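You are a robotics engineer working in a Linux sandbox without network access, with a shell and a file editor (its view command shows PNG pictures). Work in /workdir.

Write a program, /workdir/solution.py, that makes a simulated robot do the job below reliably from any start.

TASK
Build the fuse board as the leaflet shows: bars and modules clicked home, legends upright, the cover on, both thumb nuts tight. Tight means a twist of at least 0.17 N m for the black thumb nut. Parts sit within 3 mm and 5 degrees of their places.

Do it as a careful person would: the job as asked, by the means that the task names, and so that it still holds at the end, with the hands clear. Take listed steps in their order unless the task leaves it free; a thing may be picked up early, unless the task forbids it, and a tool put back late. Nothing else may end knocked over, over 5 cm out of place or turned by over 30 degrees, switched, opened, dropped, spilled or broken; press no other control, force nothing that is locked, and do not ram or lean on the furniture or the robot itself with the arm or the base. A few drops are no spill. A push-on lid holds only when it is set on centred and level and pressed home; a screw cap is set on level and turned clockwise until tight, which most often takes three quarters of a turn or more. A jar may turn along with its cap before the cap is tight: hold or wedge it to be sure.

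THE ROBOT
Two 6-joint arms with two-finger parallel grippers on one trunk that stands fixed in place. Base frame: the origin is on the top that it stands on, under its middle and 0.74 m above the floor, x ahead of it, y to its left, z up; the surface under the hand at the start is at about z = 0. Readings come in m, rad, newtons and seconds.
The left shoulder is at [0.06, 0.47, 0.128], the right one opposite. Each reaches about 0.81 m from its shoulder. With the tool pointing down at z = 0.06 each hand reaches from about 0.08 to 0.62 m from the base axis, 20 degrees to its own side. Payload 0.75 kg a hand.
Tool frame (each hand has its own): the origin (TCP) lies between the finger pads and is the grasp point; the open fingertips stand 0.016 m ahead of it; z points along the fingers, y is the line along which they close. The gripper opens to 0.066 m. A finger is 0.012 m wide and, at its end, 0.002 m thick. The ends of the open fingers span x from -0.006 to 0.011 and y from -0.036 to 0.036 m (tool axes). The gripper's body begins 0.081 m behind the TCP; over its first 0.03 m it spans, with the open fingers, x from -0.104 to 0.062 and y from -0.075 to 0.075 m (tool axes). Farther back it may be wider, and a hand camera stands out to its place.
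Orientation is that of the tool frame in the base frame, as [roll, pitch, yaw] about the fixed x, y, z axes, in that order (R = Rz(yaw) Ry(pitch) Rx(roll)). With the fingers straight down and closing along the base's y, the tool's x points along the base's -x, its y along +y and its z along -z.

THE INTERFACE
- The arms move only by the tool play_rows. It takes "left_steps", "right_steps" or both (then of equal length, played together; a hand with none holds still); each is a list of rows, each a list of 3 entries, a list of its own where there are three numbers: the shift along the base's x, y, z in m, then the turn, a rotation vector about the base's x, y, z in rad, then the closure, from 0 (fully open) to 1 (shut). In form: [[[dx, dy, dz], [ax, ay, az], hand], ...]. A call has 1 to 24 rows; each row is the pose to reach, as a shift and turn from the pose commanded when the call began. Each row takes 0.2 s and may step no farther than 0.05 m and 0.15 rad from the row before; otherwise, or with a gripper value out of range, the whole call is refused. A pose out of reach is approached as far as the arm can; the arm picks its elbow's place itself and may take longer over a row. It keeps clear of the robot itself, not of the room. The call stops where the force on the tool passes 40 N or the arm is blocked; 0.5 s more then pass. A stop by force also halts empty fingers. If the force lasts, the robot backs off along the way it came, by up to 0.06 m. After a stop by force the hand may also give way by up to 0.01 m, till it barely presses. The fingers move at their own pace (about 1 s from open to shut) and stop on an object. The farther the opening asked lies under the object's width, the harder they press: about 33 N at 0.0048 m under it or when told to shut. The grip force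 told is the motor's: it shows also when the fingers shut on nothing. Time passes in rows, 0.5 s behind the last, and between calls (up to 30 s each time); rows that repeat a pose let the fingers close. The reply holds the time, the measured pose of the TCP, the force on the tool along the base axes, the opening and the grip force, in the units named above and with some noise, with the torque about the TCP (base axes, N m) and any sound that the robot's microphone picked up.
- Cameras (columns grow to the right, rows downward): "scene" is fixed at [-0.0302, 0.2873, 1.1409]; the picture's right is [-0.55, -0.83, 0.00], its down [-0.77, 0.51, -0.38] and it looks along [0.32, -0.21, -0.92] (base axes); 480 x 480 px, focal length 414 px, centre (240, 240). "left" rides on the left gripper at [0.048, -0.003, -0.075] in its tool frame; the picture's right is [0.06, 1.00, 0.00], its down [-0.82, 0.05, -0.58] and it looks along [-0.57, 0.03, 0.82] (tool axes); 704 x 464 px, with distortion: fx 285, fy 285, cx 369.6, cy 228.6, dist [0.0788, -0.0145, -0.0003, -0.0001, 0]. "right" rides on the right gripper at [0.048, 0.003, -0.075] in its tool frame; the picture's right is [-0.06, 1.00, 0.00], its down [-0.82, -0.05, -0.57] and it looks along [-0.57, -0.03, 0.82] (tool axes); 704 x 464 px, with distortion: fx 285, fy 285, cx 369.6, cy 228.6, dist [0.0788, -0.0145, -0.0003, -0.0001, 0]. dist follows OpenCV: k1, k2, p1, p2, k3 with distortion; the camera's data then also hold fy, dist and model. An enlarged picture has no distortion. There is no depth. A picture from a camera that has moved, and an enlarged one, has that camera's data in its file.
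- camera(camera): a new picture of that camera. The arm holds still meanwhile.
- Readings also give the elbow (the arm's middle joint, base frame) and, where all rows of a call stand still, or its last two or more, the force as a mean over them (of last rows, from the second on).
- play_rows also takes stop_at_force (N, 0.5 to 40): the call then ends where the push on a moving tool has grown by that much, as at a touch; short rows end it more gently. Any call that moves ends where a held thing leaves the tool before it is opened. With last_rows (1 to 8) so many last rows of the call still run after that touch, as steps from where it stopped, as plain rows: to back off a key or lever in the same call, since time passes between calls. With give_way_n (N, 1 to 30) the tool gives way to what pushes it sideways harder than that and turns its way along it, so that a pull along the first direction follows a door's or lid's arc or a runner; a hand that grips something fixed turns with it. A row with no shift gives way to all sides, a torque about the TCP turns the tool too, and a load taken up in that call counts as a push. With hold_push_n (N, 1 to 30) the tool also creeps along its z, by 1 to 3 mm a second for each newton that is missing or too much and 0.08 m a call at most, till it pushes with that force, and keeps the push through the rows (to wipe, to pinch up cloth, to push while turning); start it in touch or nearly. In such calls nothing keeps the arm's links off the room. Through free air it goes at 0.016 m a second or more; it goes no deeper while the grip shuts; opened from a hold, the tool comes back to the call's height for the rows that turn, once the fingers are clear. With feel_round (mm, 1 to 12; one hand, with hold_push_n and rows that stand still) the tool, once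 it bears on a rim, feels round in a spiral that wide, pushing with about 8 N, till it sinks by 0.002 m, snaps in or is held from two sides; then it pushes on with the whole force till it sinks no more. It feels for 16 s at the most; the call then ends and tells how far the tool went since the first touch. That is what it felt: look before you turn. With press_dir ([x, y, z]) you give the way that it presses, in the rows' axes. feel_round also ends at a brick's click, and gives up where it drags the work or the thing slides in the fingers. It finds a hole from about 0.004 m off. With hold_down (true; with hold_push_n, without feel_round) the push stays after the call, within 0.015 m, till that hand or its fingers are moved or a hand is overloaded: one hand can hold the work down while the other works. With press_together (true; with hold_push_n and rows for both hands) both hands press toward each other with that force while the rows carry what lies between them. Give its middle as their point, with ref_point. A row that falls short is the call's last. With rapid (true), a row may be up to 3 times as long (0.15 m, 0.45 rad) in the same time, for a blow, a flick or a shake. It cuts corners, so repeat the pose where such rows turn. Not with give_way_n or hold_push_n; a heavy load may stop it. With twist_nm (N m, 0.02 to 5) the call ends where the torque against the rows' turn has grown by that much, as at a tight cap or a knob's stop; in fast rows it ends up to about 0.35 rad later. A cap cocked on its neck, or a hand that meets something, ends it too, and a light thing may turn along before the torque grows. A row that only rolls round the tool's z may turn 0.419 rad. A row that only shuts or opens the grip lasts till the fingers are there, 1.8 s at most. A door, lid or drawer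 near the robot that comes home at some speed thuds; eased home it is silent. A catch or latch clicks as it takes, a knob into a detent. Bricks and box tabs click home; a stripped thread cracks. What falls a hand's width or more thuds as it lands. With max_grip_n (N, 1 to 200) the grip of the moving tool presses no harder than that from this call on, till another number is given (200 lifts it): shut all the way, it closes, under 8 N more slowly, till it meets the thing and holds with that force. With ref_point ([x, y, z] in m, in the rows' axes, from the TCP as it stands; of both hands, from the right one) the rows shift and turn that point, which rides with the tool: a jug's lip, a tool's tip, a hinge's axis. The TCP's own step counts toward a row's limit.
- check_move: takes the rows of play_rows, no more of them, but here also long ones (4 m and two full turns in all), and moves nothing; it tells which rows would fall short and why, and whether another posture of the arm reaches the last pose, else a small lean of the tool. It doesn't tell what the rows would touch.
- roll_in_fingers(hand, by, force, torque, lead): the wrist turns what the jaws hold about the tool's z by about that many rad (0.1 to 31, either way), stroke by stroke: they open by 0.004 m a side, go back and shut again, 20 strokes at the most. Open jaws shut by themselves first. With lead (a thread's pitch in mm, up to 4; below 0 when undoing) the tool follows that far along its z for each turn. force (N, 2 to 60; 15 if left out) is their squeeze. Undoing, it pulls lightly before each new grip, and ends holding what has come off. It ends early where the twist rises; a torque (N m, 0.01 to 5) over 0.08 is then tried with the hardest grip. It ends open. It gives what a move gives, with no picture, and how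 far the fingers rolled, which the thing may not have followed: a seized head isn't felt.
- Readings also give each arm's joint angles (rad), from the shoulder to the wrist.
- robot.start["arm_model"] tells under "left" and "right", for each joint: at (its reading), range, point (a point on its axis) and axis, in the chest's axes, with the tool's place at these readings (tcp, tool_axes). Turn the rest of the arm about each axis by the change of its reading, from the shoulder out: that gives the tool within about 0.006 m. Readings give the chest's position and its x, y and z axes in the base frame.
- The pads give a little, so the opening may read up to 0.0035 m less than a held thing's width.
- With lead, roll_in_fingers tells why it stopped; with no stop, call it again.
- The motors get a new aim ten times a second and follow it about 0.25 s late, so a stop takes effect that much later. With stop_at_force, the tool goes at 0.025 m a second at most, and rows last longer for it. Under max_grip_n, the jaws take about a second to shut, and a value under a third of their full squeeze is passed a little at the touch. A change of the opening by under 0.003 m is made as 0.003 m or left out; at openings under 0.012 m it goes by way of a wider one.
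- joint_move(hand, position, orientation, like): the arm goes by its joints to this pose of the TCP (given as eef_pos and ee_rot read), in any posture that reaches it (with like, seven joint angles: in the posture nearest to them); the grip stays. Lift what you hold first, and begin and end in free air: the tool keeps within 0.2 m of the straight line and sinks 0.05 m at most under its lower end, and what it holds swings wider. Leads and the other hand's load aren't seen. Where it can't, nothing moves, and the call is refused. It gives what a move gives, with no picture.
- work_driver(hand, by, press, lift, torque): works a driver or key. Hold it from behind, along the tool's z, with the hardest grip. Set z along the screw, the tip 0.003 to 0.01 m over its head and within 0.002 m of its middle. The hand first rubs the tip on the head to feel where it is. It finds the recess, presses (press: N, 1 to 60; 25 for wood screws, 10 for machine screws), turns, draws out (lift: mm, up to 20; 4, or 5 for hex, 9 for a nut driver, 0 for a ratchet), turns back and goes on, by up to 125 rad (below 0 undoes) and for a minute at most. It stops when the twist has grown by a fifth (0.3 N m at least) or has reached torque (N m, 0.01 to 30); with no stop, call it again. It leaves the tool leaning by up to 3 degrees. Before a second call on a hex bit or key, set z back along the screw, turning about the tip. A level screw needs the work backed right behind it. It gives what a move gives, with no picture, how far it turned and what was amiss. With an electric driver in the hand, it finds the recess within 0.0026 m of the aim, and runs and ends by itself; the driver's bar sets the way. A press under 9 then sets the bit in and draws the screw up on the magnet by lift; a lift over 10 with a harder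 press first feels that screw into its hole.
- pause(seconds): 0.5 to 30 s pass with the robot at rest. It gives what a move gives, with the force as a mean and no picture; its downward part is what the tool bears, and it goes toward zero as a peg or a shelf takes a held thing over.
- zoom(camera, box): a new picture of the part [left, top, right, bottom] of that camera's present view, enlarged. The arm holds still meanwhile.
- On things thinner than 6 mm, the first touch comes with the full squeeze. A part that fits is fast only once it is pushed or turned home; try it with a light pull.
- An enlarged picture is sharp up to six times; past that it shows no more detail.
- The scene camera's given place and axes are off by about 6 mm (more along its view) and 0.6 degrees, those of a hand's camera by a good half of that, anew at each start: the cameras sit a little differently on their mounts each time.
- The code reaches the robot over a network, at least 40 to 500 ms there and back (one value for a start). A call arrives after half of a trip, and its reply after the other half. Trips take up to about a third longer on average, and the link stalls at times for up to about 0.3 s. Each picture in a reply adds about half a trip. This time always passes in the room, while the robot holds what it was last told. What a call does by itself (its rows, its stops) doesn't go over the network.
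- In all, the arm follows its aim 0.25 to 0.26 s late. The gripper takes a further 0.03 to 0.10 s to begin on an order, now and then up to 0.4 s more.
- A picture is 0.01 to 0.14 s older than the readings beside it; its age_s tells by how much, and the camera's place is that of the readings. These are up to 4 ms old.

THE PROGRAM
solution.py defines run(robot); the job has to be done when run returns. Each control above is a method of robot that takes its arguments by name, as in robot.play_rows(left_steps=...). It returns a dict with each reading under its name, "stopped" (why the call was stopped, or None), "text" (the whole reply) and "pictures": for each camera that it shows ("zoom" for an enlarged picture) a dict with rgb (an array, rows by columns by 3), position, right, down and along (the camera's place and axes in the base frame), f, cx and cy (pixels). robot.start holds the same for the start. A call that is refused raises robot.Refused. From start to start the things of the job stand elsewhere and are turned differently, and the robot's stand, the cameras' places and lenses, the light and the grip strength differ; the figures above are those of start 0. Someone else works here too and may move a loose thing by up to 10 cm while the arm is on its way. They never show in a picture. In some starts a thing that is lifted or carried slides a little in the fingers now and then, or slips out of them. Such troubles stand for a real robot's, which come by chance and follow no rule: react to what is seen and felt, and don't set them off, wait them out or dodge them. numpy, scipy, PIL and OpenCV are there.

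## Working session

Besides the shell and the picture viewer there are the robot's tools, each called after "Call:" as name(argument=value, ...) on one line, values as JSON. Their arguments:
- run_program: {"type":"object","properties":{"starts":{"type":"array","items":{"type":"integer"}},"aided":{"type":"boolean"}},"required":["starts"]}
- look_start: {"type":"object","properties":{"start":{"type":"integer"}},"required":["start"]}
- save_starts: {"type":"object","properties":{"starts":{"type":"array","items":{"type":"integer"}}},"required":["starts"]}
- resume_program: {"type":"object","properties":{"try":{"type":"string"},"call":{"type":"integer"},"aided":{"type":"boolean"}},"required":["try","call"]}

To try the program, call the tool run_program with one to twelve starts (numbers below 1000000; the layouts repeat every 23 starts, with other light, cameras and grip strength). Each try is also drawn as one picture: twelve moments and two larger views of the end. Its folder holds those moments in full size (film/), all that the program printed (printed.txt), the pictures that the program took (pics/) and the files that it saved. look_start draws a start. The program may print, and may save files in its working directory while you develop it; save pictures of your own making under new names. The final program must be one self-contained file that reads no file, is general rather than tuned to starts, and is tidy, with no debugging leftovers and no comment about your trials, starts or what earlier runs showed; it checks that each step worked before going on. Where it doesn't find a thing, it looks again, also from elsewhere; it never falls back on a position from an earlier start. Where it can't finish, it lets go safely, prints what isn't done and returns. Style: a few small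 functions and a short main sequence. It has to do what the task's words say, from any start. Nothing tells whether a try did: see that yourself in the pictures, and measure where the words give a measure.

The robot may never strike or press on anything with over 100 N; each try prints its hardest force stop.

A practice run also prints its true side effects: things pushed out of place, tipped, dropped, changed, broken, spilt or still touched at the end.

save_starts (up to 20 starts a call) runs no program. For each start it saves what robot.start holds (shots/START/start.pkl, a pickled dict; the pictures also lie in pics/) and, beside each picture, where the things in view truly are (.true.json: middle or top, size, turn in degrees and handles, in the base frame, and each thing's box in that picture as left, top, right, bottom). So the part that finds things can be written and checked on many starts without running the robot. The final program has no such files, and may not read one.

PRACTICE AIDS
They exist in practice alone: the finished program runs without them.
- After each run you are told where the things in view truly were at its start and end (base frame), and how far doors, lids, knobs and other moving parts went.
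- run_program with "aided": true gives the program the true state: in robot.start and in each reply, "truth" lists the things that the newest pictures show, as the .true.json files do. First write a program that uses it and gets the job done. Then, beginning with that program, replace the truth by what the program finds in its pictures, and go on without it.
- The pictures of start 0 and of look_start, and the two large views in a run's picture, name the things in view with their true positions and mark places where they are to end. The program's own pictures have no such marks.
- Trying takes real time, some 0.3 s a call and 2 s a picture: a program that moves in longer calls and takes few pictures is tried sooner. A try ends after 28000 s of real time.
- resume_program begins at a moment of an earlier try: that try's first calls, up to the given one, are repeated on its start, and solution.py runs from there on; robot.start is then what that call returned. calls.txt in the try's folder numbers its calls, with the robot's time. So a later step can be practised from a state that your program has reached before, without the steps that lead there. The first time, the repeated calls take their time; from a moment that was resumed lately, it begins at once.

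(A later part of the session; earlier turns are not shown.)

```bash
cd /workdir && ls && wc -l src/*.py && cat build.sh && cat src/a_head.py src/e_arm.py
```

```text
boxcams.pkl
boxcams2.pkl
boxcams3.pkl
build.sh
cal9.pkl
cols.pkl
dev1.py
dev2.py
dev3.py
dev4.py
dev5.py
e1.py
e2.py
e3.py
ed.py
exp.py
explib.py
lg.sh
mock.py
models0.py
par.pkl
par4.pkl
par5.pkl
parts0.pkl
pics
runs
sheet.py
shots
solution.py
src
src_018
src_019
src_021
start0
t1.py
t10.py
t11.py
t12.py
t13.py
t14.py
t15.py
t16.py
t17.py
t18.py
t2.py
t20.py
t21.py
t22.py
t23.py
t24.py
t25.py
t26.py
t27.py
t28.py
t29.py
t3.py
t30.py
t31.py
t32.py
t33.py
t34.py
t35.py
t36.py
t37.py
t38.py
t39.py
t4.py
t40.py
t41.py
t42.py
t43.py
t44.py
t45.py
t46.py
t47.py
t48.py
t49.py
t5.py
t50.py
t51.py
t52.py
t53.py
t54.py
t55.py
t56.py
t57.py
t58.py
t59.py
t6.py
t60.py
t61.py
t62.py
t63.py
t64.py
t65.py
t66.py
t67.py
t68.py
t69.py
t7.py
t70.py
t71.py
t72.py
t73.py
t8.py
t9.py
tools.py
v
vis0.py
x_dev.py
x_fric.py
x_main1.py
x_self.py
x_survey.py
   75 src/a_head.py
   79 src/b_shape.py
  140 src/c_models.py
  151 src/d_vision.py
  208 src/e_arm.py
  130 src/f_bench.py
  274 src/g_find.py
  235 src/h_look.py
  217 src/i_plan.py
  341 src/j_work.py
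   26 src/k_main.py
 1876 total
#!/bin/bash
# usage: build.sh [extra dev files...]
cd /workdir; cat src/[a-y]_*.py "$@" > solution.py; python -c "import ast;ast.parse(open('/workdir/solution.py').read())" && wc -l solution.py
"""Builds the fuse board: grommets, bars, busbar, modules, cover and thumb nuts.

Every thing has a model of convex pieces whose edges are fitted to the pictures. The box is the
yardstick: the arms and the cameras are calibrated against it, and each part is steered by sight.
"""
import copy
import itertools
from collections import namedtuple
from contextlib import suppress
from functools import lru_cache
from operator import itemgetter

import cv2
import numpy as np
from scipy.ndimage import gaussian_filter1d
from scipy.spatial import ConvexHull
from scipy.spatial.transform import Rotation

MM, DEG = 1e-3, np.pi / 180
X, Y, Z = np.eye(3)
first = itemgetter(0)


# ---------------------------------------------------------------- poses

def rot(vector):
    return cv2.Rodrigues(np.asarray(vector, float))[0]


def normalised(vectors):
    return vectors / np.linalg.norm(vectors, axis=-1, keepdims=True)


def turn_of(T):
    return Rotation.from_matrix(T[..., :3, :3]).as_rotvec()


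def pose(p=(0, 0, 0), R=np.eye(3)):
    T = np.eye(4)
    T[:3, :3], T[:3, 3] = R, p
    return T


def inv(T):
    return pose(-T[:3, :3].T @ T[:3, 3], T[:3, :3].T)


def apply(T, points):
    return points @ T[:3, :3].T + T[:3, 3]


def moved(T, step):
    """T shifted by step[:3] and turned about its own origin by step[3:], both in the outer axes."""
    return pose(T[:3, 3] + step[:3], rot(step[3:]) @ T[:3, :3])


def shifted(T, shift):
    return pose(T[:3, 3] + shift, T[:3, :3])


def gap(A, B):
    """The step that moves pose A to pose B."""
    return np.r_[B[:3, 3] - A[:3, 3], turn_of(B[:3, :3] @ A[:3, :3].T)]


def apart(A, B):
    """Distance and angle between two poses."""
    return np.linalg.norm(gap(A, B).reshape(2, 3), axis=1)


def spread(shift_mm, turn_deg, axes=np.eye(3)):
    """Covariance of a pose from its standard deviations along and about the given axes."""
    A = np.kron(np.eye(2), axes[:3, :3]) * np.r_[np.ones(3) * shift_mm * MM, np.ones(3) * turn_deg * DEG]
    return A @ A.T



# ---------------------------------------------------------------- arms

UPPER_ARM, FOREARM, HAND, REACH = np.array([.05955, 0, .3]), .3, .1997, .59
LOWEST, HIGHEST = np.array([-2, -1.7, .15, -2.95, .3, -2.98]), np.array([2, 1.17, 3, 2.95, 2.12, 2.98])
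STIFFNESS = np.array([300, 300, 300, 100, 100, 100])
ENCODER_STEP = 1.53e-3
ARM_ERRORS = np.r_[[.035] * 6, .002, .002, [2 * MM] * 3, [.5 * DEG] * 3, .03, .03, .004, .06, [.6 * MM] * 3, [.15 * DEG] * 3]


class Setback(Exception):
    """Something did not go as planned; the step can be tried anew."""


def links(q):
    """Poses of the upper arm, the forearm and the tool, from the shoulder."""
    upper = rot(Z * q[0]) @ rot(Y * q[1])
    fore = upper @ rot(Y * (q[2] - np.pi / 2))
    tool = fore @ rot(X * q[3]) @ rot(Y * q[4]) @ rot(X * q[5]) @ rot(Y * np.pi / 2)
    elbow = upper @ UPPER_ARM
    return pose(R=upper), pose(elbow, fore), pose(elbow + FOREARM * fore[:, 0] + HAND * tool[:, 2], tool)


def joints_for(T):
    """Joint angles for a tool pose given from the shoulder, and how far out the wrist is."""
    wrist, upper = T[:3, 3] - HAND * T[:3, 2], np.linalg.norm(UPPER_ARM)
    out, span = np.hypot(*wrist[:2]), np.linalg.norm(wrist)
    swing = np.arctan2(wrist[1], wrist[0])
    rise = np.arctan2(wrist[2], out) + np.arccos(min(1, (upper ** 2 + span ** 2 - FOREARM ** 2) / (2 * upper * span)))
    lift = np.arctan2(UPPER_ARM[2], UPPER_ARM[0]) - rise
    dip = np.arctan2(upper * np.sin(rise) - wrist[2], out - upper * np.cos(rise))
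    W = (rot(Z * swing) @ rot(Y * dip)).T @ T[:3, :3] @ rot(-Y * np.pi / 2)
    return np.array([swing, lift, dip - lift + np.pi / 2, np.arctan2(W[1, 0], -W[2, 0]),
                     np.arccos(np.clip(W[0, 0], -1, 1)), np.arctan2(W[0, 1], W[0, 2])]), span


def slope(function, x):
    """How the pose function(x) moves with each entry of x."""
    return np.array([gap(function(x), function(x + d)) for d in 1e-4 * np.eye(len(x))]).T / 1e-4


def weight_torque(q):
    """The torques that carry the arm's own weight."""
    dip = q[1] + q[2] - np.pi / 2
    s4, c4, s5, c5 = np.sin(q[3]), np.cos(q[3]), np.sin(q[4]), np.cos(q[4])
    elbow = -3.9 * np.cos(dip) - .7 * (np.cos(dip) * c5 - np.sin(dip) * c4 * s5)
    shoulder = elbow - 22.3 * (rot(Y * q[1]) @ UPPER_ARM)[0]
    return np.array([0, shoulder, elbow, .7 * np.cos(dip) * s4 * s5, .7 * (np.sin(dip) * s5 - np.cos(dip) * c4 * c5), 0])


def lead(q, way):
    """By how much the command must lie ahead of joints that move this way, against sag and friction."""
    load = weight_torque(q)
    friction = np.array([1.75, .9 + 1.47 * abs(load[1]), 5.2, 2.1, 2.25, 2.7])
    return (load * [0, 2.2, 2.45, 20, 20, 0] + [0, -1.6, 2, 0, 0, 0] + way * friction) * 1e-3


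class Arm:
    """One arm: its readings, its commands and what is known of its errors."""

    def __init__(self, robot, side):
        self.robot, self.side = robot, side
        self.signs = np.array([-1, 1, 1, -1, 1, -1]) if side == "left" else np.ones(6)
        self.shoulder = pose([.06, .47 if side == "left" else -.47, .128])
        self.read(robot.start)
        self.eye = View(robot.start["pictures"][side])
        self.aim, self.synced, self.way, self.bias = self.q, False, np.ones(6, int), np.zeros((3, 6))
        self.closure, self.held, self.grip, self.clicked = 0., None, None, False
        self.mount = inv(self.told(self.q)) @ self.eye.T
        self.forget()

    def forget(self):
        self.error, self.doubt = np.zeros(len(ARM_ERRORS)), np.diag(ARM_ERRORS ** 2)
        self.last_seen = self.tool()

    def read(self, reply):
        self.q = np.delete(reply[self.side + "_joint angles"], 2) * self.signs
        self.opening, self.force = reply[self.side + "_grip_width"], np.array(reply[self.side + "_contact_force"])
        self.reply = reply

    def told(self, q):
        return self.shoulder @ links(q)[2]

    def frames(self, q, error):
        """True poses of the base and of the tool on its flange, and the true joints' offsets."""
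        in_hand = error[8:14] + error[18:]
        base = pose(error[14:17], rot(Z * error[17]))
        return base, pose(in_hand[:3], rot(in_hand[3:])), error[:6] + np.r_[0, error[6:8], 0, 0, 0] * weight_torque(q)

    def tool(self, q=None, error=None):
        """Where the tool truly is at these joint readings."""
        q = self.q if q is None else q
        base, in_hand, offsets = self.frames(q, self.error if error is None else error)
        return base @ self.told(q + offsets) @ in_hand

    def solve(self, T, margin=0):
        """The joint readings that put the tool at T, or None where they come within the margin of their limits."""
        base, in_hand, _ = self.frames(self.q, self.error)
        q, span = joints_for(inv(base @ self.shoulder) @ T @ inv(in_hand))
        q = q - self.frames(q, self.error)[2]
        return q if span < REACH - margin / 8 and (q > LOWEST + margin).all() and (q < HIGHEST - margin).all() else None

    def expect(self):
        """Doubt in the tool's pose; what was learnt at the last look fades with the way gone since."""
        fade = np.ones(len(self.error))
        fade[18:] = .7 * np.exp(-apart(self.last_seen, self.tool()) @ [10, 3])
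        self.error, self.last_seen = self.error * fade, self.tool()
        self.doubt = self.doubt * np.outer(fade, fade) + np.diag((1 - fade ** 2) * ARM_ERRORS ** 2)
        J = slope(lambda error: self.tool(error=error), self.error)
        return J @ self.doubt @ J.T

    def learn(self, T, doubt):
        """Takes in that the tool was seen to be at T."""
        for _ in range(2):
            J = slope(lambda error: self.tool(error=error), self.error)
            expected = J @ self.doubt @ J.T
            gain = self.doubt @ J.T @ np.linalg.inv(expected)
            self.error = self.error + gain @ gap(self.tool(), T)
        self.doubt = self.doubt + gain @ (doubt - expected) @ gain.T

    def call(self, control, **arguments):
        try:
            self.read(getattr(self.robot, control)(**arguments))
        except self.robot.Refused as refusal:
            raise Setback(f"refused: {refusal}")
        CALL(self, control, arguments)
        heard = str(self.reply.get("heard"))
        self.clicked = (self.clicked or "snap" in heard) and "pop" not in heard
        self.synced &= control == "play_rows" and not self.reply["stopped"] and "out of reach" not in self.reply["text"]
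        return self.reply

    def sync(self):
        """Gives the arm a known command again."""
        if not self.synced:
            self.aim = self.q + lead(self.q, 0)
            T = self.told(self.aim)
            self.call("joint_move", hand=self.side, position=T[:3, 3].tolist(),
                      orientation=Rotation.from_matrix(T[:3, :3]).as_euler("xyz").tolist())
            self.synced = True

    def play(self, aims):
        """Commands these joint angles, one a row; longer steps are split."""
        self.sync()
        path = []
        for a, b in zip([self.aim, *aims], aims):
            n = int(max(apart(self.told(a), self.told(b)) / [.046, .138])) + 1
            path += [a + (b - a) * (k + 1) / n for k in range(n)]
        for some in np.array_split(path, -(-len(path) // 21)):
            steps = [gap(self.told(self.aim), self.told(q)) for q in some]
            self.aim = some[-1]
            self.call("play_rows", **{self.side + "_steps": [[s[:3].tolist(), s[3:].tolist(), self.closure] for s in steps]})
            if not self.synced:
                raise Setback(f"the {self.side} arm fell short: {self.reply['stopped'] or 'out of reach'}")

    def follow(self, path):
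        """Goes through these joint readings, leading each joint by its sag and friction. Tells which joints moved."""
        self.sync()
        aims, last, used = [self.aim], self.q, np.zeros(6, bool)
        for q in path:
            moving = abs(q - last) > .6 * ENCODER_STEP
            self.way = np.where(moving, np.sign(q - last), self.way).astype(int)
            aims.append(np.where(moving, q + lead(q, self.way) + self.bias[self.way, range(6)], aims[-1]))
            last, used = np.where(moving, q, last), used | moving
        self.play(aims[1:])
        return used

    def move(self, path):
        """Follows a path through free air, and learns the joints' friction from where they come to rest."""
        used = self.follow(path)
        cells, lag = (self.way[used], np.flatnonzero(used)), self.aim - self.q - lead(self.q, self.way)
        self.bias[cells] += .35 * (lag[used].clip(-.012, .012) - self.bias[cells]).clip(-.01, .01)

    def line(self, T, step=.01):
        """Joint readings along the straight way to the tool pose T."""
        here = self.tool()
        n = int(max(apart(here, T) / [step, 5 * step])) + 1
        return [self.joints(moved(here, gap(here, T) * (k + 1) / n)) for k in range(n)]

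    def withdraw(self, shift):
        """Moves by this shift, or by as much of it as is in reach."""
        here, n = self.tool(), int(np.linalg.norm(shift) / .008) + 1
        path = [self.solve(shifted(here, shift * (k + 1) / n), -.05) for k in range(n)]
        self.follow([self.q, *itertools.takewhile(lambda q: q is not None, path)])

    def joints(self, T):
        q = self.solve(T)
        if q is None:
            raise Setback(f"the {self.side} arm does not reach there")
        return q

    def push(self, T, newtons):
        """Presses down toward the tool pose T with about this force and no pull sideways, and eases off."""
        q = self.joints(T)
        full = q + lead(q, self.way) - slope(self.told, q)[2] * newtons / STIFFNESS
        with suppress(Setback):
            self.play([self.aim + (full - self.aim) * min(k / 6, 1) for k in range(1, 10)])
        LOG("force", self.force)
        self.synced &= np.linalg.norm(self.force) < 32
        self.relax()

    def relax(self):
        self.play([self.q + lead(self.q, 0)])

    def open_to(self, opening):
        self.sync()
        self.closure = float(np.clip(1 - opening / .066, 0, 1))
        self.play([self.aim])
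```

```bash
cd /workdir && cat src/j_work.py src/k_main.py
```

```text
# ---------------------------------------------------------------- handling

def reach(bench, arm, T):
    travel(bench, arm, arm.joints(T))


def approach(arm, T):
    arm.move(arm.line(T, .007))
    if apart(T, arm.tool())[0] > 2 * MM:
        arm.move(arm.line(T))
    LOG("at grasp", gap(T, arm.tool()) / U)


def close_on(pick, part):
    arm, grasp = pick.arm, pick.grasp
    approach(arm, part.T @ grasp.G)
    arm.open_to(0)
    LOG("width", arm.opening / MM, grasp.width / MM)
    if not -.005 < arm.opening - grasp.width < .003:
        let_go(arm, pick.opening)
        raise Setback(f"the fingers missed the {part.kind.name}")
    arm.held, arm.grip = part, grasp.G


def let_go(arm, opening, back=.03):
    """Opens the hand where it is and draws it back along the fingers."""
    arm.relax()
    if arm.held:
        arm.held.T, arm.held = arm.tool() @ inv(arm.grip), None
    arm.open_to(opening)
    arm.withdraw(-back * arm.tool()[:3, 2])


def pick_up(planner, pick):
    bench, part, arm = planner.bench, planner.part, pick.arm
    LOG("pick", part.kind.name, arm.side, lean(part.T @ pick.grasp.G) / DEG, apply(pick.grasp.G, PAD) / MM, pick.grasp.G[:3, 2], pick.opening)
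    park(bench, bench.other(arm))
    reach(bench, arm, hovers(part.T @ pick.grasp.G, pick.opening)[0])
    see_part(bench, arm, part)
    opening = planner.opening(arm, pick.grasp, part.T) or planner.opening(arm, pick.grasp, part.T, 1.5 * MM)
    if not opening:
        raise Setback(f"the hand has no room at the {part.kind.name}")
    arm.open_to(opening)
    arm.move(arm.line(hovers(part.T @ pick.grasp.G, opening)[1]))
    see_part(bench, arm, part)
    close_on(pick, part)
    arm.withdraw(.03 * Z)


def set_down(bench, arm, T):
    """Leaves the held part on the bench at pose T."""
    part, opening = arm.held, arm.opening + .014
    LOG("set down", T[:3, 3] / MM, lean(T @ arm.grip) / DEG)
    reach(bench, arm, shifted(T, .03 * Z) @ arm.grip)
    see_load(bench, arm)
    arm.move(arm.line(shifted(T, .005 * Z) @ arm.grip))
    arm.follow(arm.line(shifted(T, -.003 * Z) @ arm.grip, .002))
    LOG("down", gap(T @ arm.grip, arm.tool()) / U)
    let_go(arm, opening)
    part.T = T


def hand_over(bench, give, take, T):
    """Passes the held part to the other hand at pose T."""
    part = give.arm.held
    LOG("hand over", T[:3, 3] / MM, apply(take.grasp.G, PAD) / MM, take.grasp.G[:3, 2])
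    reach(bench, give.arm, T @ give.arm.grip)
    see_load(bench, give.arm)
    reach(bench, take.arm, part.T @ take.grasp.G @ pose(-.07 * Z))
    take.arm.open_to(take.opening)
    see_part(bench, take.arm, part)
    take.arm.move(take.arm.line(part.T @ take.grasp.G @ pose(-.03 * Z)))
    see_part(bench, take.arm, part)
    close_on(take, part)
    let_go(give.arm, give.opening, .07)
    park(bench, give.arm)


def shove(planner):
    """Pushes a part with the shut fingertips to where there is more room."""
    bench, part, plan = planner.bench, planner.part, planner.next_shove()
    if plan is None:
        lose(bench, part)
        raise Setback(f"the {part.kind.name} can be neither taken nor shoved")
    arm, T, way = plan
    LOG("shove", part.kind.name, arm.side, way / MM, lean(T) / DEG)
    park(bench, bench.other(arm))
    reach(bench, arm, hovers(T, 0)[0])
    before = apply(part.T, part.kind.shape.middle)
    see_part(bench, arm, part)
    T = shifted(T, (apply(part.T, part.kind.shape.middle) - before) * [1, 1, 0])
    arm.open_to(0)
    arm.move(arm.line(hovers(T, 0)[1]) + [arm.joints(T)])
    arm.follow(arm.line(shifted(T, way + 3 * MM * normalised(way)), .004))
    let_go(arm, 0)
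    part.T = shifted(part.T, way)
    lose(bench, part)


def move_aside(planner, suits):
    """Puts a part where it suits better, or else shoves it."""
    move = planner.by_the_bench(planner.part.T, planner.kind.rests, suits)
    if move is None:
        return shove(planner)
    pick_up(planner, move.pick)
    set_down(planner.bench, move.pick.arm, move.goal)


def fetch(bench, kind, seat):
    """Gets a part into a hand that can seat it, turning it on the bench or between the hands if need be.

    Gives the arm and the pose that the part is to take.
    """
    for _ in range(8):
        part = locate(bench, kind, seat)
        if kind.shape is GROMMET and abs(part.T[2, 2]) < .5:
            see_aslant(bench, nearest_arm(bench, part.T[:3, 3]), part, part.T[:3, 2])
            part.sure = True
        planner = Planner(bench, part, seat)
        if not planner.seat_is_free():
            other = min(bench.loose(part) or [part], key=lambda p: clearance([(p.kind.shape, p.T)], [(kind.shape, seat)], .3))
            move_aside(Planner(bench, other, other.T), lambda T: apart(T, seat)[0] > .1)
            continue
        move = planner.next_move()
        if move is None:
            shove(planner) if part.sure else lose(bench, part)
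            continue
        pick_up(planner, move.pick)
        if move.handover:
            hand_over(bench, move.pick, *move.handover)
            return move.handover[0].arm, move.goal
        if move.seats:
            return move.pick.arm, move.goal
        set_down(bench, move.pick.arm, move.goal)
    raise Setback(f"the {kind.name} cannot be got into a grip that seats it")


def miss(arm, target):
    """How far the held part's corners are from the target at most, along and across it, and how high it is."""
    shape, T = arm.held.kind.shape, inv(target) @ arm.tool() @ inv(arm.grip)
    corners = block(*np.c_[shape.low, shape.high].ravel()[:4], 0, 0)
    return np.r_[abs(apply(T, corners) - corners)[:, :2].max(0), T[2, 3]]


def bring(bench, arm, target):
    """Takes the held part to a little over its seat, measuring on the way how it lies in the hand."""
    part = arm.held
    reach(bench, arm, over(bench, part.kind, target, CRUISE - target[2, 3]) @ arm.grip)
    see_load(bench, arm)
    if not Planner(bench, part, target).clear_way(arm, Grasp(arm.grip, arm.opening + MM), target, 2.5 * MM):
        raise Setback(f"the {part.kind.name} lies badly in the hand")
    arm.move(arm.line(over(bench, part.kind, target, part.kind.entry + .012) @ arm.grip))
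    see_load(bench, arm)


def rub(arm, T):
    """Slides the held part round and round pose T, ever wider, and rocks it about the vertical."""
    twist = .6 * MM / arm.held.kind.shape.radius
    arm.follow([arm.joints(moved(T, np.r_[r * MM * np.cos(4 * r), r * MM * np.sin(4 * r), 0, 0, 0, r * twist * np.sin(1.6 * r)]) @ arm.grip)
                for r in [*np.linspace(1, 5, 20), 0]])


def line_up(bench, arm, target, look_first):
    """Takes the held part to just over the mouth of its seat."""
    above = over(bench, arm.held.kind, target, arm.held.kind.entry + .004)
    arm.move(arm.line(above @ arm.grip))
    if look_first:
        see_load(bench, arm)
        arm.move(arm.line(above @ arm.grip))
    LOG("above", gap(above @ arm.grip, arm.tool()) / U)


def release(arm, target):
    arm.held.T, arm.held = target, None
    let_go(arm, release_opening(arm.opening + .002))


def offset(part, target):
    """How far aside of its seat, and how high over it, the part lies."""
    off = apply(part.T, part.kind.shape.middle) - apply(target, part.kind.shape.middle)
    LOG("left", off / MM)
    return np.array([np.linalg.norm(off[:2]), off[2]])


def check_home(bench, arm, part, target):
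    """Makes sure by sight that the part lies on its seat; in doubt it is looked at from the side too."""
    def home():
        return (offset(part, target) < [.004, .0025]).all() and apart(part.T, target)[1] < 5 * DEG

    view = see_part(bench, arm, part)
    if not home():
        see_aslant(bench, arm, part, X, view)
    if not home():
        raise Setback(f"the {part.kind.name} is not home")
    part.T, part.seated = target, True


def click_in(bench, arm, target):
    """Lowers the held part till it stands well on its seat, and pushes it ever harder till it is heard to click."""
    part, home = arm.held, over(bench, arm.held.kind, target, 0)
    arm.clicked, hardest, pushed = False, [37, 40, 44, 48], False
    for attempt in range(16):
        line_up(bench, arm, target, pushed or attempt % 4 == 3)
        arm.follow(arm.line(shifted(home, -.002 * Z) @ arm.grip, .0025))
        LOG("peck", miss(arm, home) / MM, gap(home, arm.tool() @ inv(arm.grip)) / U, arm.force)
        along, across, high = miss(arm, home)
        pushed = high < .002 or max(along, across) < part.kind.play
        for newtons in (16, 24, 31, hardest.pop(0)) if pushed else ():
            if not arm.clicked:
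                arm.push(home @ arm.grip, newtons)
                LOG("pushed", newtons, gap(target, arm.tool() @ inv(arm.grip)) / U, arm.clicked)
        if not pushed:
            arm.relax()
        if arm.clicked:
            part.seated = True
            release(arm, target)
            if arm.clicked:
                return
            lose(bench, part)
            break
        if not hardest:
            break
    raise Setback(f"the {part.kind.name} does not click home")


def slip_in(bench, arm, target, depth):
    """Lowers the held part by this much into the mouth of its seat, feeling about while it comes down on the rim."""
    kind = arm.held.kind
    mouth, below = (shifted(target, (kind.entry - down) * Z) for down in (0, max(depth, .007)))
    for attempt in range(8):
        line_up(bench, arm, target, attempt > 0)
        arm.follow(arm.line(below @ arm.grip, .0025))
        LOG("peck", miss(arm, mouth) / MM, gap(mouth, arm.tool() @ inv(arm.grip)) / U, arm.force)
        if miss(arm, mouth)[2] > -.6 * depth:
            rub(arm, shifted(mouth, -.007 * Z))
            arm.follow(arm.line(below @ arm.grip, .0025))
            LOG("rubbed", miss(arm, mouth) / MM, arm.force)
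        if miss(arm, mouth)[2] < .2 * MM * attempt - .6 * depth:
            return
    raise Setback(f"the {kind.name} does not go into its seat")


def slide_home(bench, arm, target):
    """Slides the held part down till it lies on its seat, and checks that by sight."""
    part = arm.held
    slip_in(bench, arm, target, .012)
    arm.follow(arm.line(target @ arm.grip, .003))
    for newtons in (10, 20):
        arm.push(target @ arm.grip, newtons)
        LOG("pushed", newtons, gap(target, arm.tool() @ inv(arm.grip)) / U)
        if miss(arm, target)[2] < 1.5 * MM:
            break
    release(arm, target)
    check_home(bench, arm, part, target)


def set_on_stud(bench, arm, target):
    slip_in(bench, arm, target, .0045)
    release(arm, shifted(target, .005 * Z))


def tighten(bench, nut, seat):
    """Turns a nut on its stud clockwise till it is tight and seen to lie on the cover."""
    arm, tight = nearest_arm(bench, seat[:3, 3]), False
    grips = [pose(.02 * Z, rot(Z * yaw * DEG) @ rot(X * np.pi)) for yaw in range(0, 360, 30)]
    grip = min(grips, key=lambda grip: strain(arm, shifted(grip, seat[:3, 3])))
    for _ in range(8):
        reach(bench, arm, shifted(grip, nut.T[:3, 3] + .03 * Z))
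        arm.open_to(.04)
        see_part(bench, arm, nut)
        aside, high = offset(nut, seat)
        if aside > .007:
            raise Setback("the thumb nut is not on its stud")
        if tight and high < .0025:
            nut.T, nut.seated = seat, True
            return
        approach(arm, shifted(grip, nut.T[:3, 3]))
        arm.closure = .4
        tight = "twist" in str(arm.call("roll_in_fingers", hand=arm.side, by=31, force=20, torque=.3, lead=1.0)["stopped"])
        LOG("rolled", (arm.tool()[:3, 3] - seat[:3, 3]) / MM, lean(arm.tool()) / DEG, arm.opening)
        let_go(arm, .04)
    raise Setback("the thumb nut does not get tight")


def mount(bench, kind, seat):
    """Gets a part of this kind home in this seat."""
    def parts_there():
        return [part for part in bench.parts if part.kind is kind and (abs(part.T - seat)[:3, 3] < [.005, .005, .009]).all()]

    if not any(part.seated or kind is NUT_KIND for part in parts_there()):
        arm, target = fetch(bench, kind, seat)
        bring(bench, arm, target)
        (click_in if kind.play else set_on_stud if kind is NUT_KIND else slide_home)(bench, arm, target)
    if kind is NUT_KIND:
        tighten(bench, parts_there()[0], seat)


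def free_hand(bench, arm):
    """Puts down what the hand holds, or notes where it fell."""
    arm.relax()
    part = arm.held
    if part and arm.opening < .002:
        part.T, arm.held = arm.tool() @ inv(arm.grip), None
        lose(bench, part)
        arm.open_to(.03)
    elif part and bench.other(arm).held is part:
        let_go(arm, arm.opening + .01, .07)
    elif part:
        arm.withdraw(max(0, CRUISE - lowest(load(arm, arm.tool()))) * Z)
        park(bench, bench.other(arm))
        shape = part.kind.shape
        for R in UPRIGHT + sorted(ON_X + ON_Y + UPSIDE_DOWN, key=lambda R: abs(R[2]) @ (shape.high - shape.low)):
            for T in Planner(bench, part, part.T).resting_places(arm, Grasp(arm.grip, arm.opening), [R]):
                return set_down(bench, arm, T)
        raise Setback(f"no place to put the {part.kind.name} down")


def persist(bench, job, *arguments, tries=10):
    """Does a job; after a setback it frees the hands and starts anew, with ever more whim in the choice of grasps."""
    for attempt in range(tries):
        bench.whim = .25 * max(0, attempt - 1)
        try:
            for arm in bench.arms if attempt else ():
                free_hand(bench, arm)
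            return job(bench, *arguments)
        except Setback as setback:
            LOG("SETBACK", setback)
            if attempt == tries - 1:
                raise


def stage_nuts(bench):
    """Moves the nuts that the finished board would keep the hands from."""
    board, nuts = copy.copy(bench), sorted((part for part in bench.loose() if part.kind is NUT_KIND), key=lambda part: -part.T[1, 3])
    board.parts = [Part(kind, bench.box @ seat) for kind in KINDS[:-1] for seat in kind.seats] + nuts
    for nut, seat in zip(nuts, NUT_KIND.seats):
        later = Planner(board, nut, bench.box @ seat)
        if not later.directly(nut.T):
            move_aside(Planner(bench, nut, later.seat), later.directly)


def clear_hands(bench):
    for arm in bench.arms:
        free_hand(bench, arm)
        park(bench, arm)


def run(robot):
    bench, steps = Bench(robot), [(kind, seat) for kind in KINDS for seat in kind.seats]
    try:
        persist(bench, find_box, tries=3)
        persist(bench, survey)
        while steps:
            kind, seat = steps[0]
            if kind.name == "red main switch":
                with suppress(Setback):
                    persist(bench, stage_nuts, tries=4)
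            persist(bench, mount, kind, bench.box @ seat)
            steps.pop(0)
    except Setback as trouble:
        print(f"Stopped because {trouble}. Not done: {', '.join(kind.name for kind, _ in steps)}.")
    try:
        persist(bench, clear_hands, tries=3)
    except Setback as trouble:
        print(f"The hands are not clear: {trouble}.")
```

```bash
cd /workdir && cat src/f_bench.py src/i_plan.py
```

```text
# ---------------------------------------------------------------- the bench, and ways through it

MAT_TOP, CRUISE = .009, .105


class Bench:
    """Both arms, the box and the parts that have been found."""

    def __init__(self, robot):
        self.arms, self.box, self.parts = [Arm(robot, "left"), Arm(robot, "right")], None, []
        self.lost_at, self.whim, self.rng = None, 0, np.random.default_rng(0)

    def other(self, arm):
        return self.arms[arm is self.arms[0]]

    def floors(self):
        return [(MAT, self.box), (TABLE, self.box)]

    def assembly(self):
        return [(BOX, self.box)] + [(part.kind.shape, part.T) for part in self.parts if part.seated]

    def loose(self, but=None):
        return [part for part in self.parts if not part.seated and part not in (but, *(arm.held for arm in self.arms))]

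    def obstacles(self, but=None):
        return self.assembly() + [(part.kind.shape, part.T) for part in self.loose(but)] + [(LEAFLET, self.box)]

    def things(self, but=None):
        """Shape and pose of all that is known to rest on the bench."""
        return [] if self.box is None else self.obstacles(but) + self.floors()


def hand(T, opening):
    return [(fingers(round(opening / MM), .6), T), (PALM, T)]


def load(arm, T):
    return [(arm.held.kind.shape, T @ inv(arm.grip))] if arm.held else []


def limbs(arm, q):
    base = arm.frames(q, arm.error)[0] @ arm.shoulder
    return [(shape, base @ T) for shape, T in zip(ARM_LINKS, links(q))]


def body(arm, q):
    """Shape and pose of the hand, of what it holds and of the arm's links."""
    T = arm.tool(q)
    return hand(T, arm.opening) + load(arm, T) + limbs(arm, q)


def trunk(arm):
    return [(TRUNK, arm.frames(arm.q, arm.error)[0])]


def clearance(some, others, enough=.02):
    """The narrowest gap between two lists of things; wider gaps than enough are not measured."""
    for (a, A), (b, B) in itertools.product(some, others):
        T = inv(B) @ A
        middle, half = apply(T, a.middle), abs(T[:3, :3]) @ (a.high - a.low) / 2
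        if (abs(middle - b.middle) < half + (b.high - b.low) / 2 + enough).all():
            for shape, points in ((b, apply(T, a.frame)), (a, apply(inv(T), b.frame))):
                points = points[(abs(points - shape.middle) < (shape.high - shape.low) / 2 + max(enough, 0)).all(1)]
                enough = shape.outside(points).min(initial=enough)
    return enough


def own_room(arm, q, opening):
    """How much farther than need be the hand keeps from the robot's body, both truly and by the robot's own reckoning."""
    T, reckoned = arm.tool(q), [(TRUNK, np.eye(4)), (ARM_LINKS[0], arm.shoulder @ links(q)[0])]
    return min(clearance(hand(T, opening) + load(arm, T), trunk(arm), .025), clearance(hand(arm.told(q), opening), reckoned, .025)) - .007


def lowest(things):
    return min(apply(T, shape.frame)[:, 2].min() for shape, T in things)


def between(arm, stops, shift, turn):
    """Joint readings from stop to stop, so close that the tool moves by about this shift or turn."""
    path = []
    for a, b in zip(stops, stops[1:]):
        poses = [arm.told(a + (b - a) * t) for t in np.linspace(0, 1, 9)]
        n = int(8 * max(max(apart(A, B) / [shift, turn]) for A, B in zip(poses, poses[1:]))) + 1
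        path += [a + (b - a) * (k + 1) / n for k in range(n)]
    return path


def route(bench, arm, start, goal):
    """Stops of a free way from start to goal, grown from both ends: wide of everything, and high up except near the ends."""
    obstacles, rng = bench.things() + body(bench.other(arm), bench.other(arm).q), np.random.default_rng(0)

    def room(q):
        things = body(arm, q)
        return np.array([lowest(things[:-2]), min(clearance(things, obstacles), own_room(arm, q, arm.opening) + .008)])

    def free(a, b, climb):
        for q in rng.permutation(between(arm, [a, b], .015, .08)):
            needs = [there + apart(T, arm.tool(q)) @ [1, .05] * np.array([climb, .08]) for T, there in ends]
            if (room(q) < np.min([*needs, [CRUISE, .016]], axis=0) - [.003, .0015]).any():
                return False
        return True

    ends, trees = [(arm.tool(q), room(q)) for q in (start, goal)], ([[start]], [[goal]])
    if free(start, goal, .7):
        return [start, goal]
    for attempt in range(600):
        tree, climb, wild = trees[attempt % 2], .7 * (attempt < 400), min(attempt // 2, 10) / 10 * rng.random()
        way = tree[rng.integers(len(tree))][:3]
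        step = wild * rng.normal([0, 0, .04, 0, 0, 0], [.08, .08, .04, .3, .3, .3])
        step[2] += (1 - wild) * max(0, CRUISE + .015 - room(way[-1])[0])
        q = arm.solve(moved(arm.tool(way[-1]), step))
        if q is not None and free(way[-1], q, climb):
            tree.append(way + [q])
            if free(trees[0][-1][-1], trees[1][-1][-1], climb):
                return trees[0][-1] + trees[1][-1][::-1]
    raise Setback(f"no free way for the {arm.side} arm")


def travel(bench, arm, goal):
    path = between(arm, route(bench, arm, arm.q, goal), .04, .12)
    arm.move(path + path[-1:])


def park(bench, arm):
    """Takes the arm out of the other's way."""
    goal = arm.joints(pose([.28, .92 * arm.shoulder[1, 3], .3], rot(Y * np.pi)))
    if abs(goal - arm.q).max() > .1:
        travel(bench, arm, goal)


# ---------------------------------------------------------------- planning

PAD = np.array([4, 0, 10]) * MM
Pick = namedtuple("Pick", "arm grasp opening")
Move = namedtuple("Move", "pick goal seats handover", defaults=[None])


class Grasp:
    """A way to hold a part: the tool's pose G in the part's frame, the width between the pads, and how poor it is."""

    def __init__(self, G, width, cost=0):
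        self.G, self.width, self.cost = G, width, cost


@lru_cache(None)
def grasps(kind):
    found, pad = [], PAD * [kind is not NUT_KIND, 1, 1]
    for axis, width, points in kind.pinches:
        for point, angle, y in itertools.product(np.array(points) * MM, range(0, 360, 10), (axis, -axis)):
            z = rot(axis * angle * DEG) @ (X if axis[2] else Z)
            R = np.array([np.cross(y, z), y, z]).T
            G = pose(point - R @ pad, R)
            if clearance(hand(G, (width + 4) * MM), [(kind.shape, np.eye(4))], MM) > .5 * MM:
                found.append(Grasp(G, width * MM, 15 * np.linalg.norm(point - np.array(points[0]) * MM)))
    return found


def lean(T):
    """The angle by which the tool points away from straight down."""
    return np.arccos(np.clip(-T[2, 2], -1, 1))


def strain(arm, T):
    """How near to its limits the arm is at this tool pose."""
    q = arm.solve(T, .08)
    return np.inf if q is None else .3 * (((2 * q - LOWEST - HIGHEST) / (HIGHEST - LOWEST)) ** 4).sum()


def passable(arm, poses, opening, things, margin, slack=0):
    """Whether the arm can take these tool poses with its fingers this far from the things; slack eases all limits."""
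    for T in poses:
        q, (tips, palm) = arm.solve(T, .02 if slack else .08), hand(T, opening)
        if (q is None or clearance([tips], things, margin) < margin - slack
                or clearance([palm, *limbs(arm, q)], things, MM) < -slack or own_room(arm, q, opening) < -2 * slack):
            return False
    return True


def hovers(T, opening):
    """The high and the low pose from which the hand looks before it goes to T."""
    low = T @ pose(-.028 * Z)
    up = Z - .6 * T[:3, 2] * [1, 1, 0]
    return shifted(low, up * max(.02, CRUISE - lowest(hand(low, opening)))), low


def over(bench, kind, target, height):
    """The part's pose at this height on its way to the target; a module comes at a slant, to lie close to the last."""
    return shifted(target, height * Z + kind.on_rail * bench.box[:3, 0] * (1.25 * height ** 2 + .05 * height - MM))


def release_opening(width):
    return max(.014, width + .005)


class Planner:
    """Seeks moves for one part, toward its seat, on the bench as it is now."""

    def __init__(self, bench, part, seat):
        self.bench, self.part, self.kind, self.shape, self.seat = bench, part, part.kind, part.kind.shape, seat
        self.obstacles, self.floors, self.things = bench.obstacles(part), bench.floors(), bench.things(part)
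        self.targets, self.insertion, self.spots = map(lru_cache(None), (self.targets, self.insertion, self.spots))

    def opening(self, arm, grasp, T, slack=0):
        """How wide the hand opens to take the part at pose T by this grasp, or None if it cannot."""
        tool = shifted(T, -Z * clearance([(self.shape, T)], self.floors, 0)) @ grasp.G
        if not passable(arm, [tool], grasp.width + .01, self.floors, .7 * MM, slack):
            return None
        for more, margin in ((.018, .003), (.012, .002), (.007, .001)):
            opening = min(.066, max(.015, grasp.width + more))
            high, low = hovers(tool, opening)
            way = [tool, tool @ pose(-.012 * Z), low, moved(low, gap(low, high) / 3), high, shifted(tool, .015 * Z), shifted(tool, .04 * Z)]
            if passable(arm, way, opening, self.obstacles, margin, slack):
                return opening

    def picks(self, T, later=lambda arm, grasp: 0, serves=lambda arm, grasp: True):
        """The ways that serve to take the part from pose T, best first, counting what each costs later on."""
        options = [(arm, grasp) for grasp in grasps(self.kind) if lean(T @ grasp.G) < 50 * DEG
                   for arm in self.bench.arms if later(arm, grasp) < np.inf]
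        costs = [grasp.cost + lean(T @ grasp.G) + strain(arm, T @ grasp.G) + later(arm, grasp) for arm, grasp in options]
        for k in np.argsort(costs + self.bench.whim * self.bench.rng.random(len(costs)))[:np.isfinite(costs).sum()]:
            opening = serves(*options[k]) and self.opening(*options[k], T)
            if opening:
                yield Pick(*options[k], opening)

    def targets(self, arm, grasp):
        """The part's right poses at the seat, each with its cost to the arm at this grasp, best first."""
        poses = [self.seat @ pose(R=rot(Z * 2 * np.pi * k / self.kind.folds)) for k in range(self.kind.folds)]
        steep = lean(grasp.G) < (1 if self.kind is NUT_KIND else 31) * DEG
        return sorted(((1.5 * lean(grasp.G) + strain(arm, T @ grasp.G) if steep else np.inf, T) for T in poses), key=first)

    def clear_way(self, arm, grasp, target, slack=0):
        """Whether the hand has room to bring the part to the target and to let go there."""
        way = [over(self.bench, self.kind, target, height) @ grasp.G for height in (0, .01, .03, CRUISE - target[2, 3])]
        return all(passable(arm, way, opening, self.things, MM, slack) for opening in (grasp.width - .003, release_opening(grasp.width)))

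    def insertion(self, arm, grasp):
        """The move's end if the arm can seat the part by this grasp: a list of one pose, else of none."""
        return next(([T] for cost, T in self.targets(arm, grasp) if cost < np.inf and self.clear_way(arm, grasp, T)), [])

    def seat_is_free(self):
        others = [(part.kind.shape, part.T) for part in self.bench.loose(self.part)]
        return (clearance([(self.shape, shifted(self.seat, height * Z)) for height in (0, .02)], others) > MM
                and any(self.insertion(arm, grasp) for grasp in grasps(self.kind) for arm in self.bench.arms))

    def directly(self, T):
        """The move that takes the part from pose T straight to its seat, or None."""
        for pick in self.picks(T, lambda arm, grasp: self.targets(arm, grasp)[0][0], self.insertion):
            return Move(pick, self.insertion(pick.arm, pick.grasp)[0], True)

    def meeting(self, give, take):
        """A pose in the air at which the part can pass from one hand to the other, or None."""
        a, b = give.grasp.G[:3, 2], take.grasp.G[:3, 2]
        across, down, way = normalised(a - b), normalised(a + b), -Y * np.sign(give.arm.shoulder[1, 3])
        R = np.array([way, -Z, np.cross(way, -Z)]).T @ np.array([across, down, np.cross(across, down)])
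        middle = (give.grasp.G[:3, 3] + take.grasp.G[:3, 3]) / 2
        poses = [pose([x, y, .15], rot(Z * yaw) @ rot(Y * tip) @ R) @ pose(-middle)
                 for x, y, yaw, tip in itertools.product((.25, .31), (-.03, .03), (0, -.4, .4), (0, -.3, .3))]
        for T in sorted(poses, key=lambda T: sum(strain(pick.arm, T @ pick.grasp.G) for pick in (give, take))):
            if all(passable(pick.arm, [T @ pick.grasp.G @ pose(-back * Z) for back in (0, .07)], pick.opening, self.things, .015)
                   for pick in (give, take)):
                return T

    def by_hands(self, T):
        """The move that takes the part from pose T and passes it to the hand that seats it, or None."""
        pairs = []
        for give in itertools.islice(self.picks(T, lambda arm, grasp: -grasp.cost), 40):
            arm = self.bench.other(give.arm)
            for grasp in grasps(self.kind):
                if abs(give.grasp.G[:3, 2] @ grasp.G[:3, 2]) < .6 and self.insertion(arm, grasp):
                    take = Pick(arm, grasp, min(.066, grasp.width + .016))
                    room = clearance(hand(give.grasp.G, give.opening), hand(grasp.G, take.opening), .014)
                    cost = grasp.cost + self.targets(arm, grasp)[0][0] + lean(T @ give.grasp.G) / 2 - 60 * room
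                    pairs += [(cost, give, take)] * int(room > .006)
        for _, give, take in sorted(pairs, key=first)[:40]:
            place = self.meeting(give, take)
            if place is not None:
                return Move(give, self.insertion(take.arm, take.grasp)[0], True, (take, place))

    def spots(self):
        """Level points of the bench with room for the part: the roomiest, and those on its way, first."""
        heights, found = height_map(self.things + trunk(self.bench.arms[0])), []
        room = sum(cv2.distanceTransform(np.uint8(abs(heights - level) < 2 * MM), cv2.DIST_L2, 5) for level in (0, MAT_TOP))
        spots, room = np.c_[np.mgrid[0:.7:CELL, -.7:.7:CELL].reshape(2, -1).T, heights.ravel()], room.ravel() * CELL
        merit = room.clip(0, max(.05, self.shape.radius)) - .08 * np.linalg.norm(spots - (self.part.T + self.seat)[:3, 3] / 2, axis=1)
        merit[(room < min(self.shape.radius, .025)) | (abs(spots[:, :2] - [.31, .03]) > [.19, .45]).any(1)] = -np.inf
        while len(found) < 8 and merit.max() > -np.inf:
            found.append(spots[merit.argmax()])
            merit[np.linalg.norm(spots - found[-1], axis=1) < .06] = -np.inf
        return found

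    def resting_places(self, arm, grasp, rests):
        """Poses on the bench, in one of these rests, at which the arm can leave the part that it holds by this grasp."""
        options, rests = [], [R for R in rests if lean(pose(R=R) @ grasp.G) < 62 * DEG]
        for R, spot in itertools.product(rests, self.spots()):
            foot = pose(-R @ self.shape.middle * [1, 1, 0] - (self.shape.frame @ R[2]).min() * Z, R)
            poses = [pose(spot, rot(Z * yaw * DEG)) @ foot for yaw in range(0, 360, 30)]
            options += enumerate(sorted(poses, key=lambda T: strain(arm, T @ grasp.G)))
        for _, T in sorted(options, key=first):
            tool = T @ grasp.G
            way = [tool, shifted(tool, .03 * Z), shifted(tool, CRUISE * Z), tool @ pose(-.03 * Z)]
            if (passable(arm, way, min(.066, grasp.width + .012), self.things, .002)
                    and clearance([(self.shape, T)], self.floors) > -MM and clearance([(self.shape, T)], self.obstacles) > .008):
                yield T

    def by_the_bench(self, T, rests, onward):
        """The move that takes the part from pose T and leaves it in one of these rests, where onward finds a next move."""
        def later(arm, grasp):
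            least = min(lean(pose(R=R) @ grasp.G) for R in rests)
            return 1.2 * least if least < 62 * DEG else np.inf

        moves = (Move(pick, place, False) for pick in itertools.islice(self.picks(T, later), 5)
                 for place in itertools.islice(self.resting_places(pick.arm, pick.grasp, rests), 20))
        return next((move for move in itertools.islice(moves, 30) if onward(move.goal)), None)

    def soon(self, T):
        return self.directly(T) or self.by_the_bench(T, UPRIGHT, self.directly) or self.by_hands(T)

    def next_move(self):
        """The first move on the shortest way from where the part lies to its seat, or None."""
        return self.soon(self.part.T) or self.by_the_bench(self.part.T, self.kind.rests[::-1], self.soon)

    def pushes(self, way):
        """Arms and tool poses from which the shut fingertips can shove the part by this shift."""
        part, middle = [(self.shape, self.part.T)], apply(self.part.T, self.shape.middle)
        heights = {lowest(part) + .004, np.clip(MAT_TOP + .004, lowest(part) + .004, middle[2] + .002)}
        tilts = [0 * Z] + [rot(Z * a * DEG) @ X * size for a in range(0, 360, 45) for size in (.3, .6)]
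        poses = [pose([*middle[:2], z], rot(tilt) @ rot(Z * yaw * DEG) @ rot(Y * np.pi)) @ pose([-.004, 0, -.015])
                 for z in sorted(heights) for yaw in range(0, 360, 30) for tilt in tilts]
        for cost, arm, T in sorted(((lean(T) + strain(arm, T), arm, T) for arm in self.bench.arms for T in poses), key=first):
            behind = (shifted(T, -normalised(way) * back) for back in np.arange(.008, self.shape.radius + .03, .003) if cost < np.inf)
            T = next((T for T in behind if clearance(hand(T, 0), part, .002) >= .002), None)
            if T is not None and passable(arm, [T, shifted(T, way / 2), shifted(T, way), *hovers(T, 0)], 0, self.things, MM):
                yield arm, T

    def next_shove(self):
        """The arm, its pose and the shift by which a part that cannot be taken is shoved to where it can, or None."""
        T, robot, options = self.part.T, trunk(self.bench.arms[0]), []
        ride = .003 if abs(T[2, :3]).max() > .997 else MAT_TOP
        for heading, length in itertools.product(range(0, 360, 20), (.02, .04)):
            way = rot(Z * heading * DEG) @ X * length
            halfway, after = ([(self.shape, shifted(T, way * share + ride * Z))] for share in (.5, 1))
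            if clearance(halfway + after, self.things + robot, 0) >= 0:
                room = clearance(after, self.obstacles + robot, .04) - .2 * np.linalg.norm(T[:2, 3] + way[:2] - [.3, .03])
                options.append((.05 * self.bench.whim * self.bench.rng.random() - room - any(self.picks(shifted(T, way))), way))
        return next(((arm, T, way) for _, way in sorted(options, key=first) for arm, T in self.pushes(way)), None)
```

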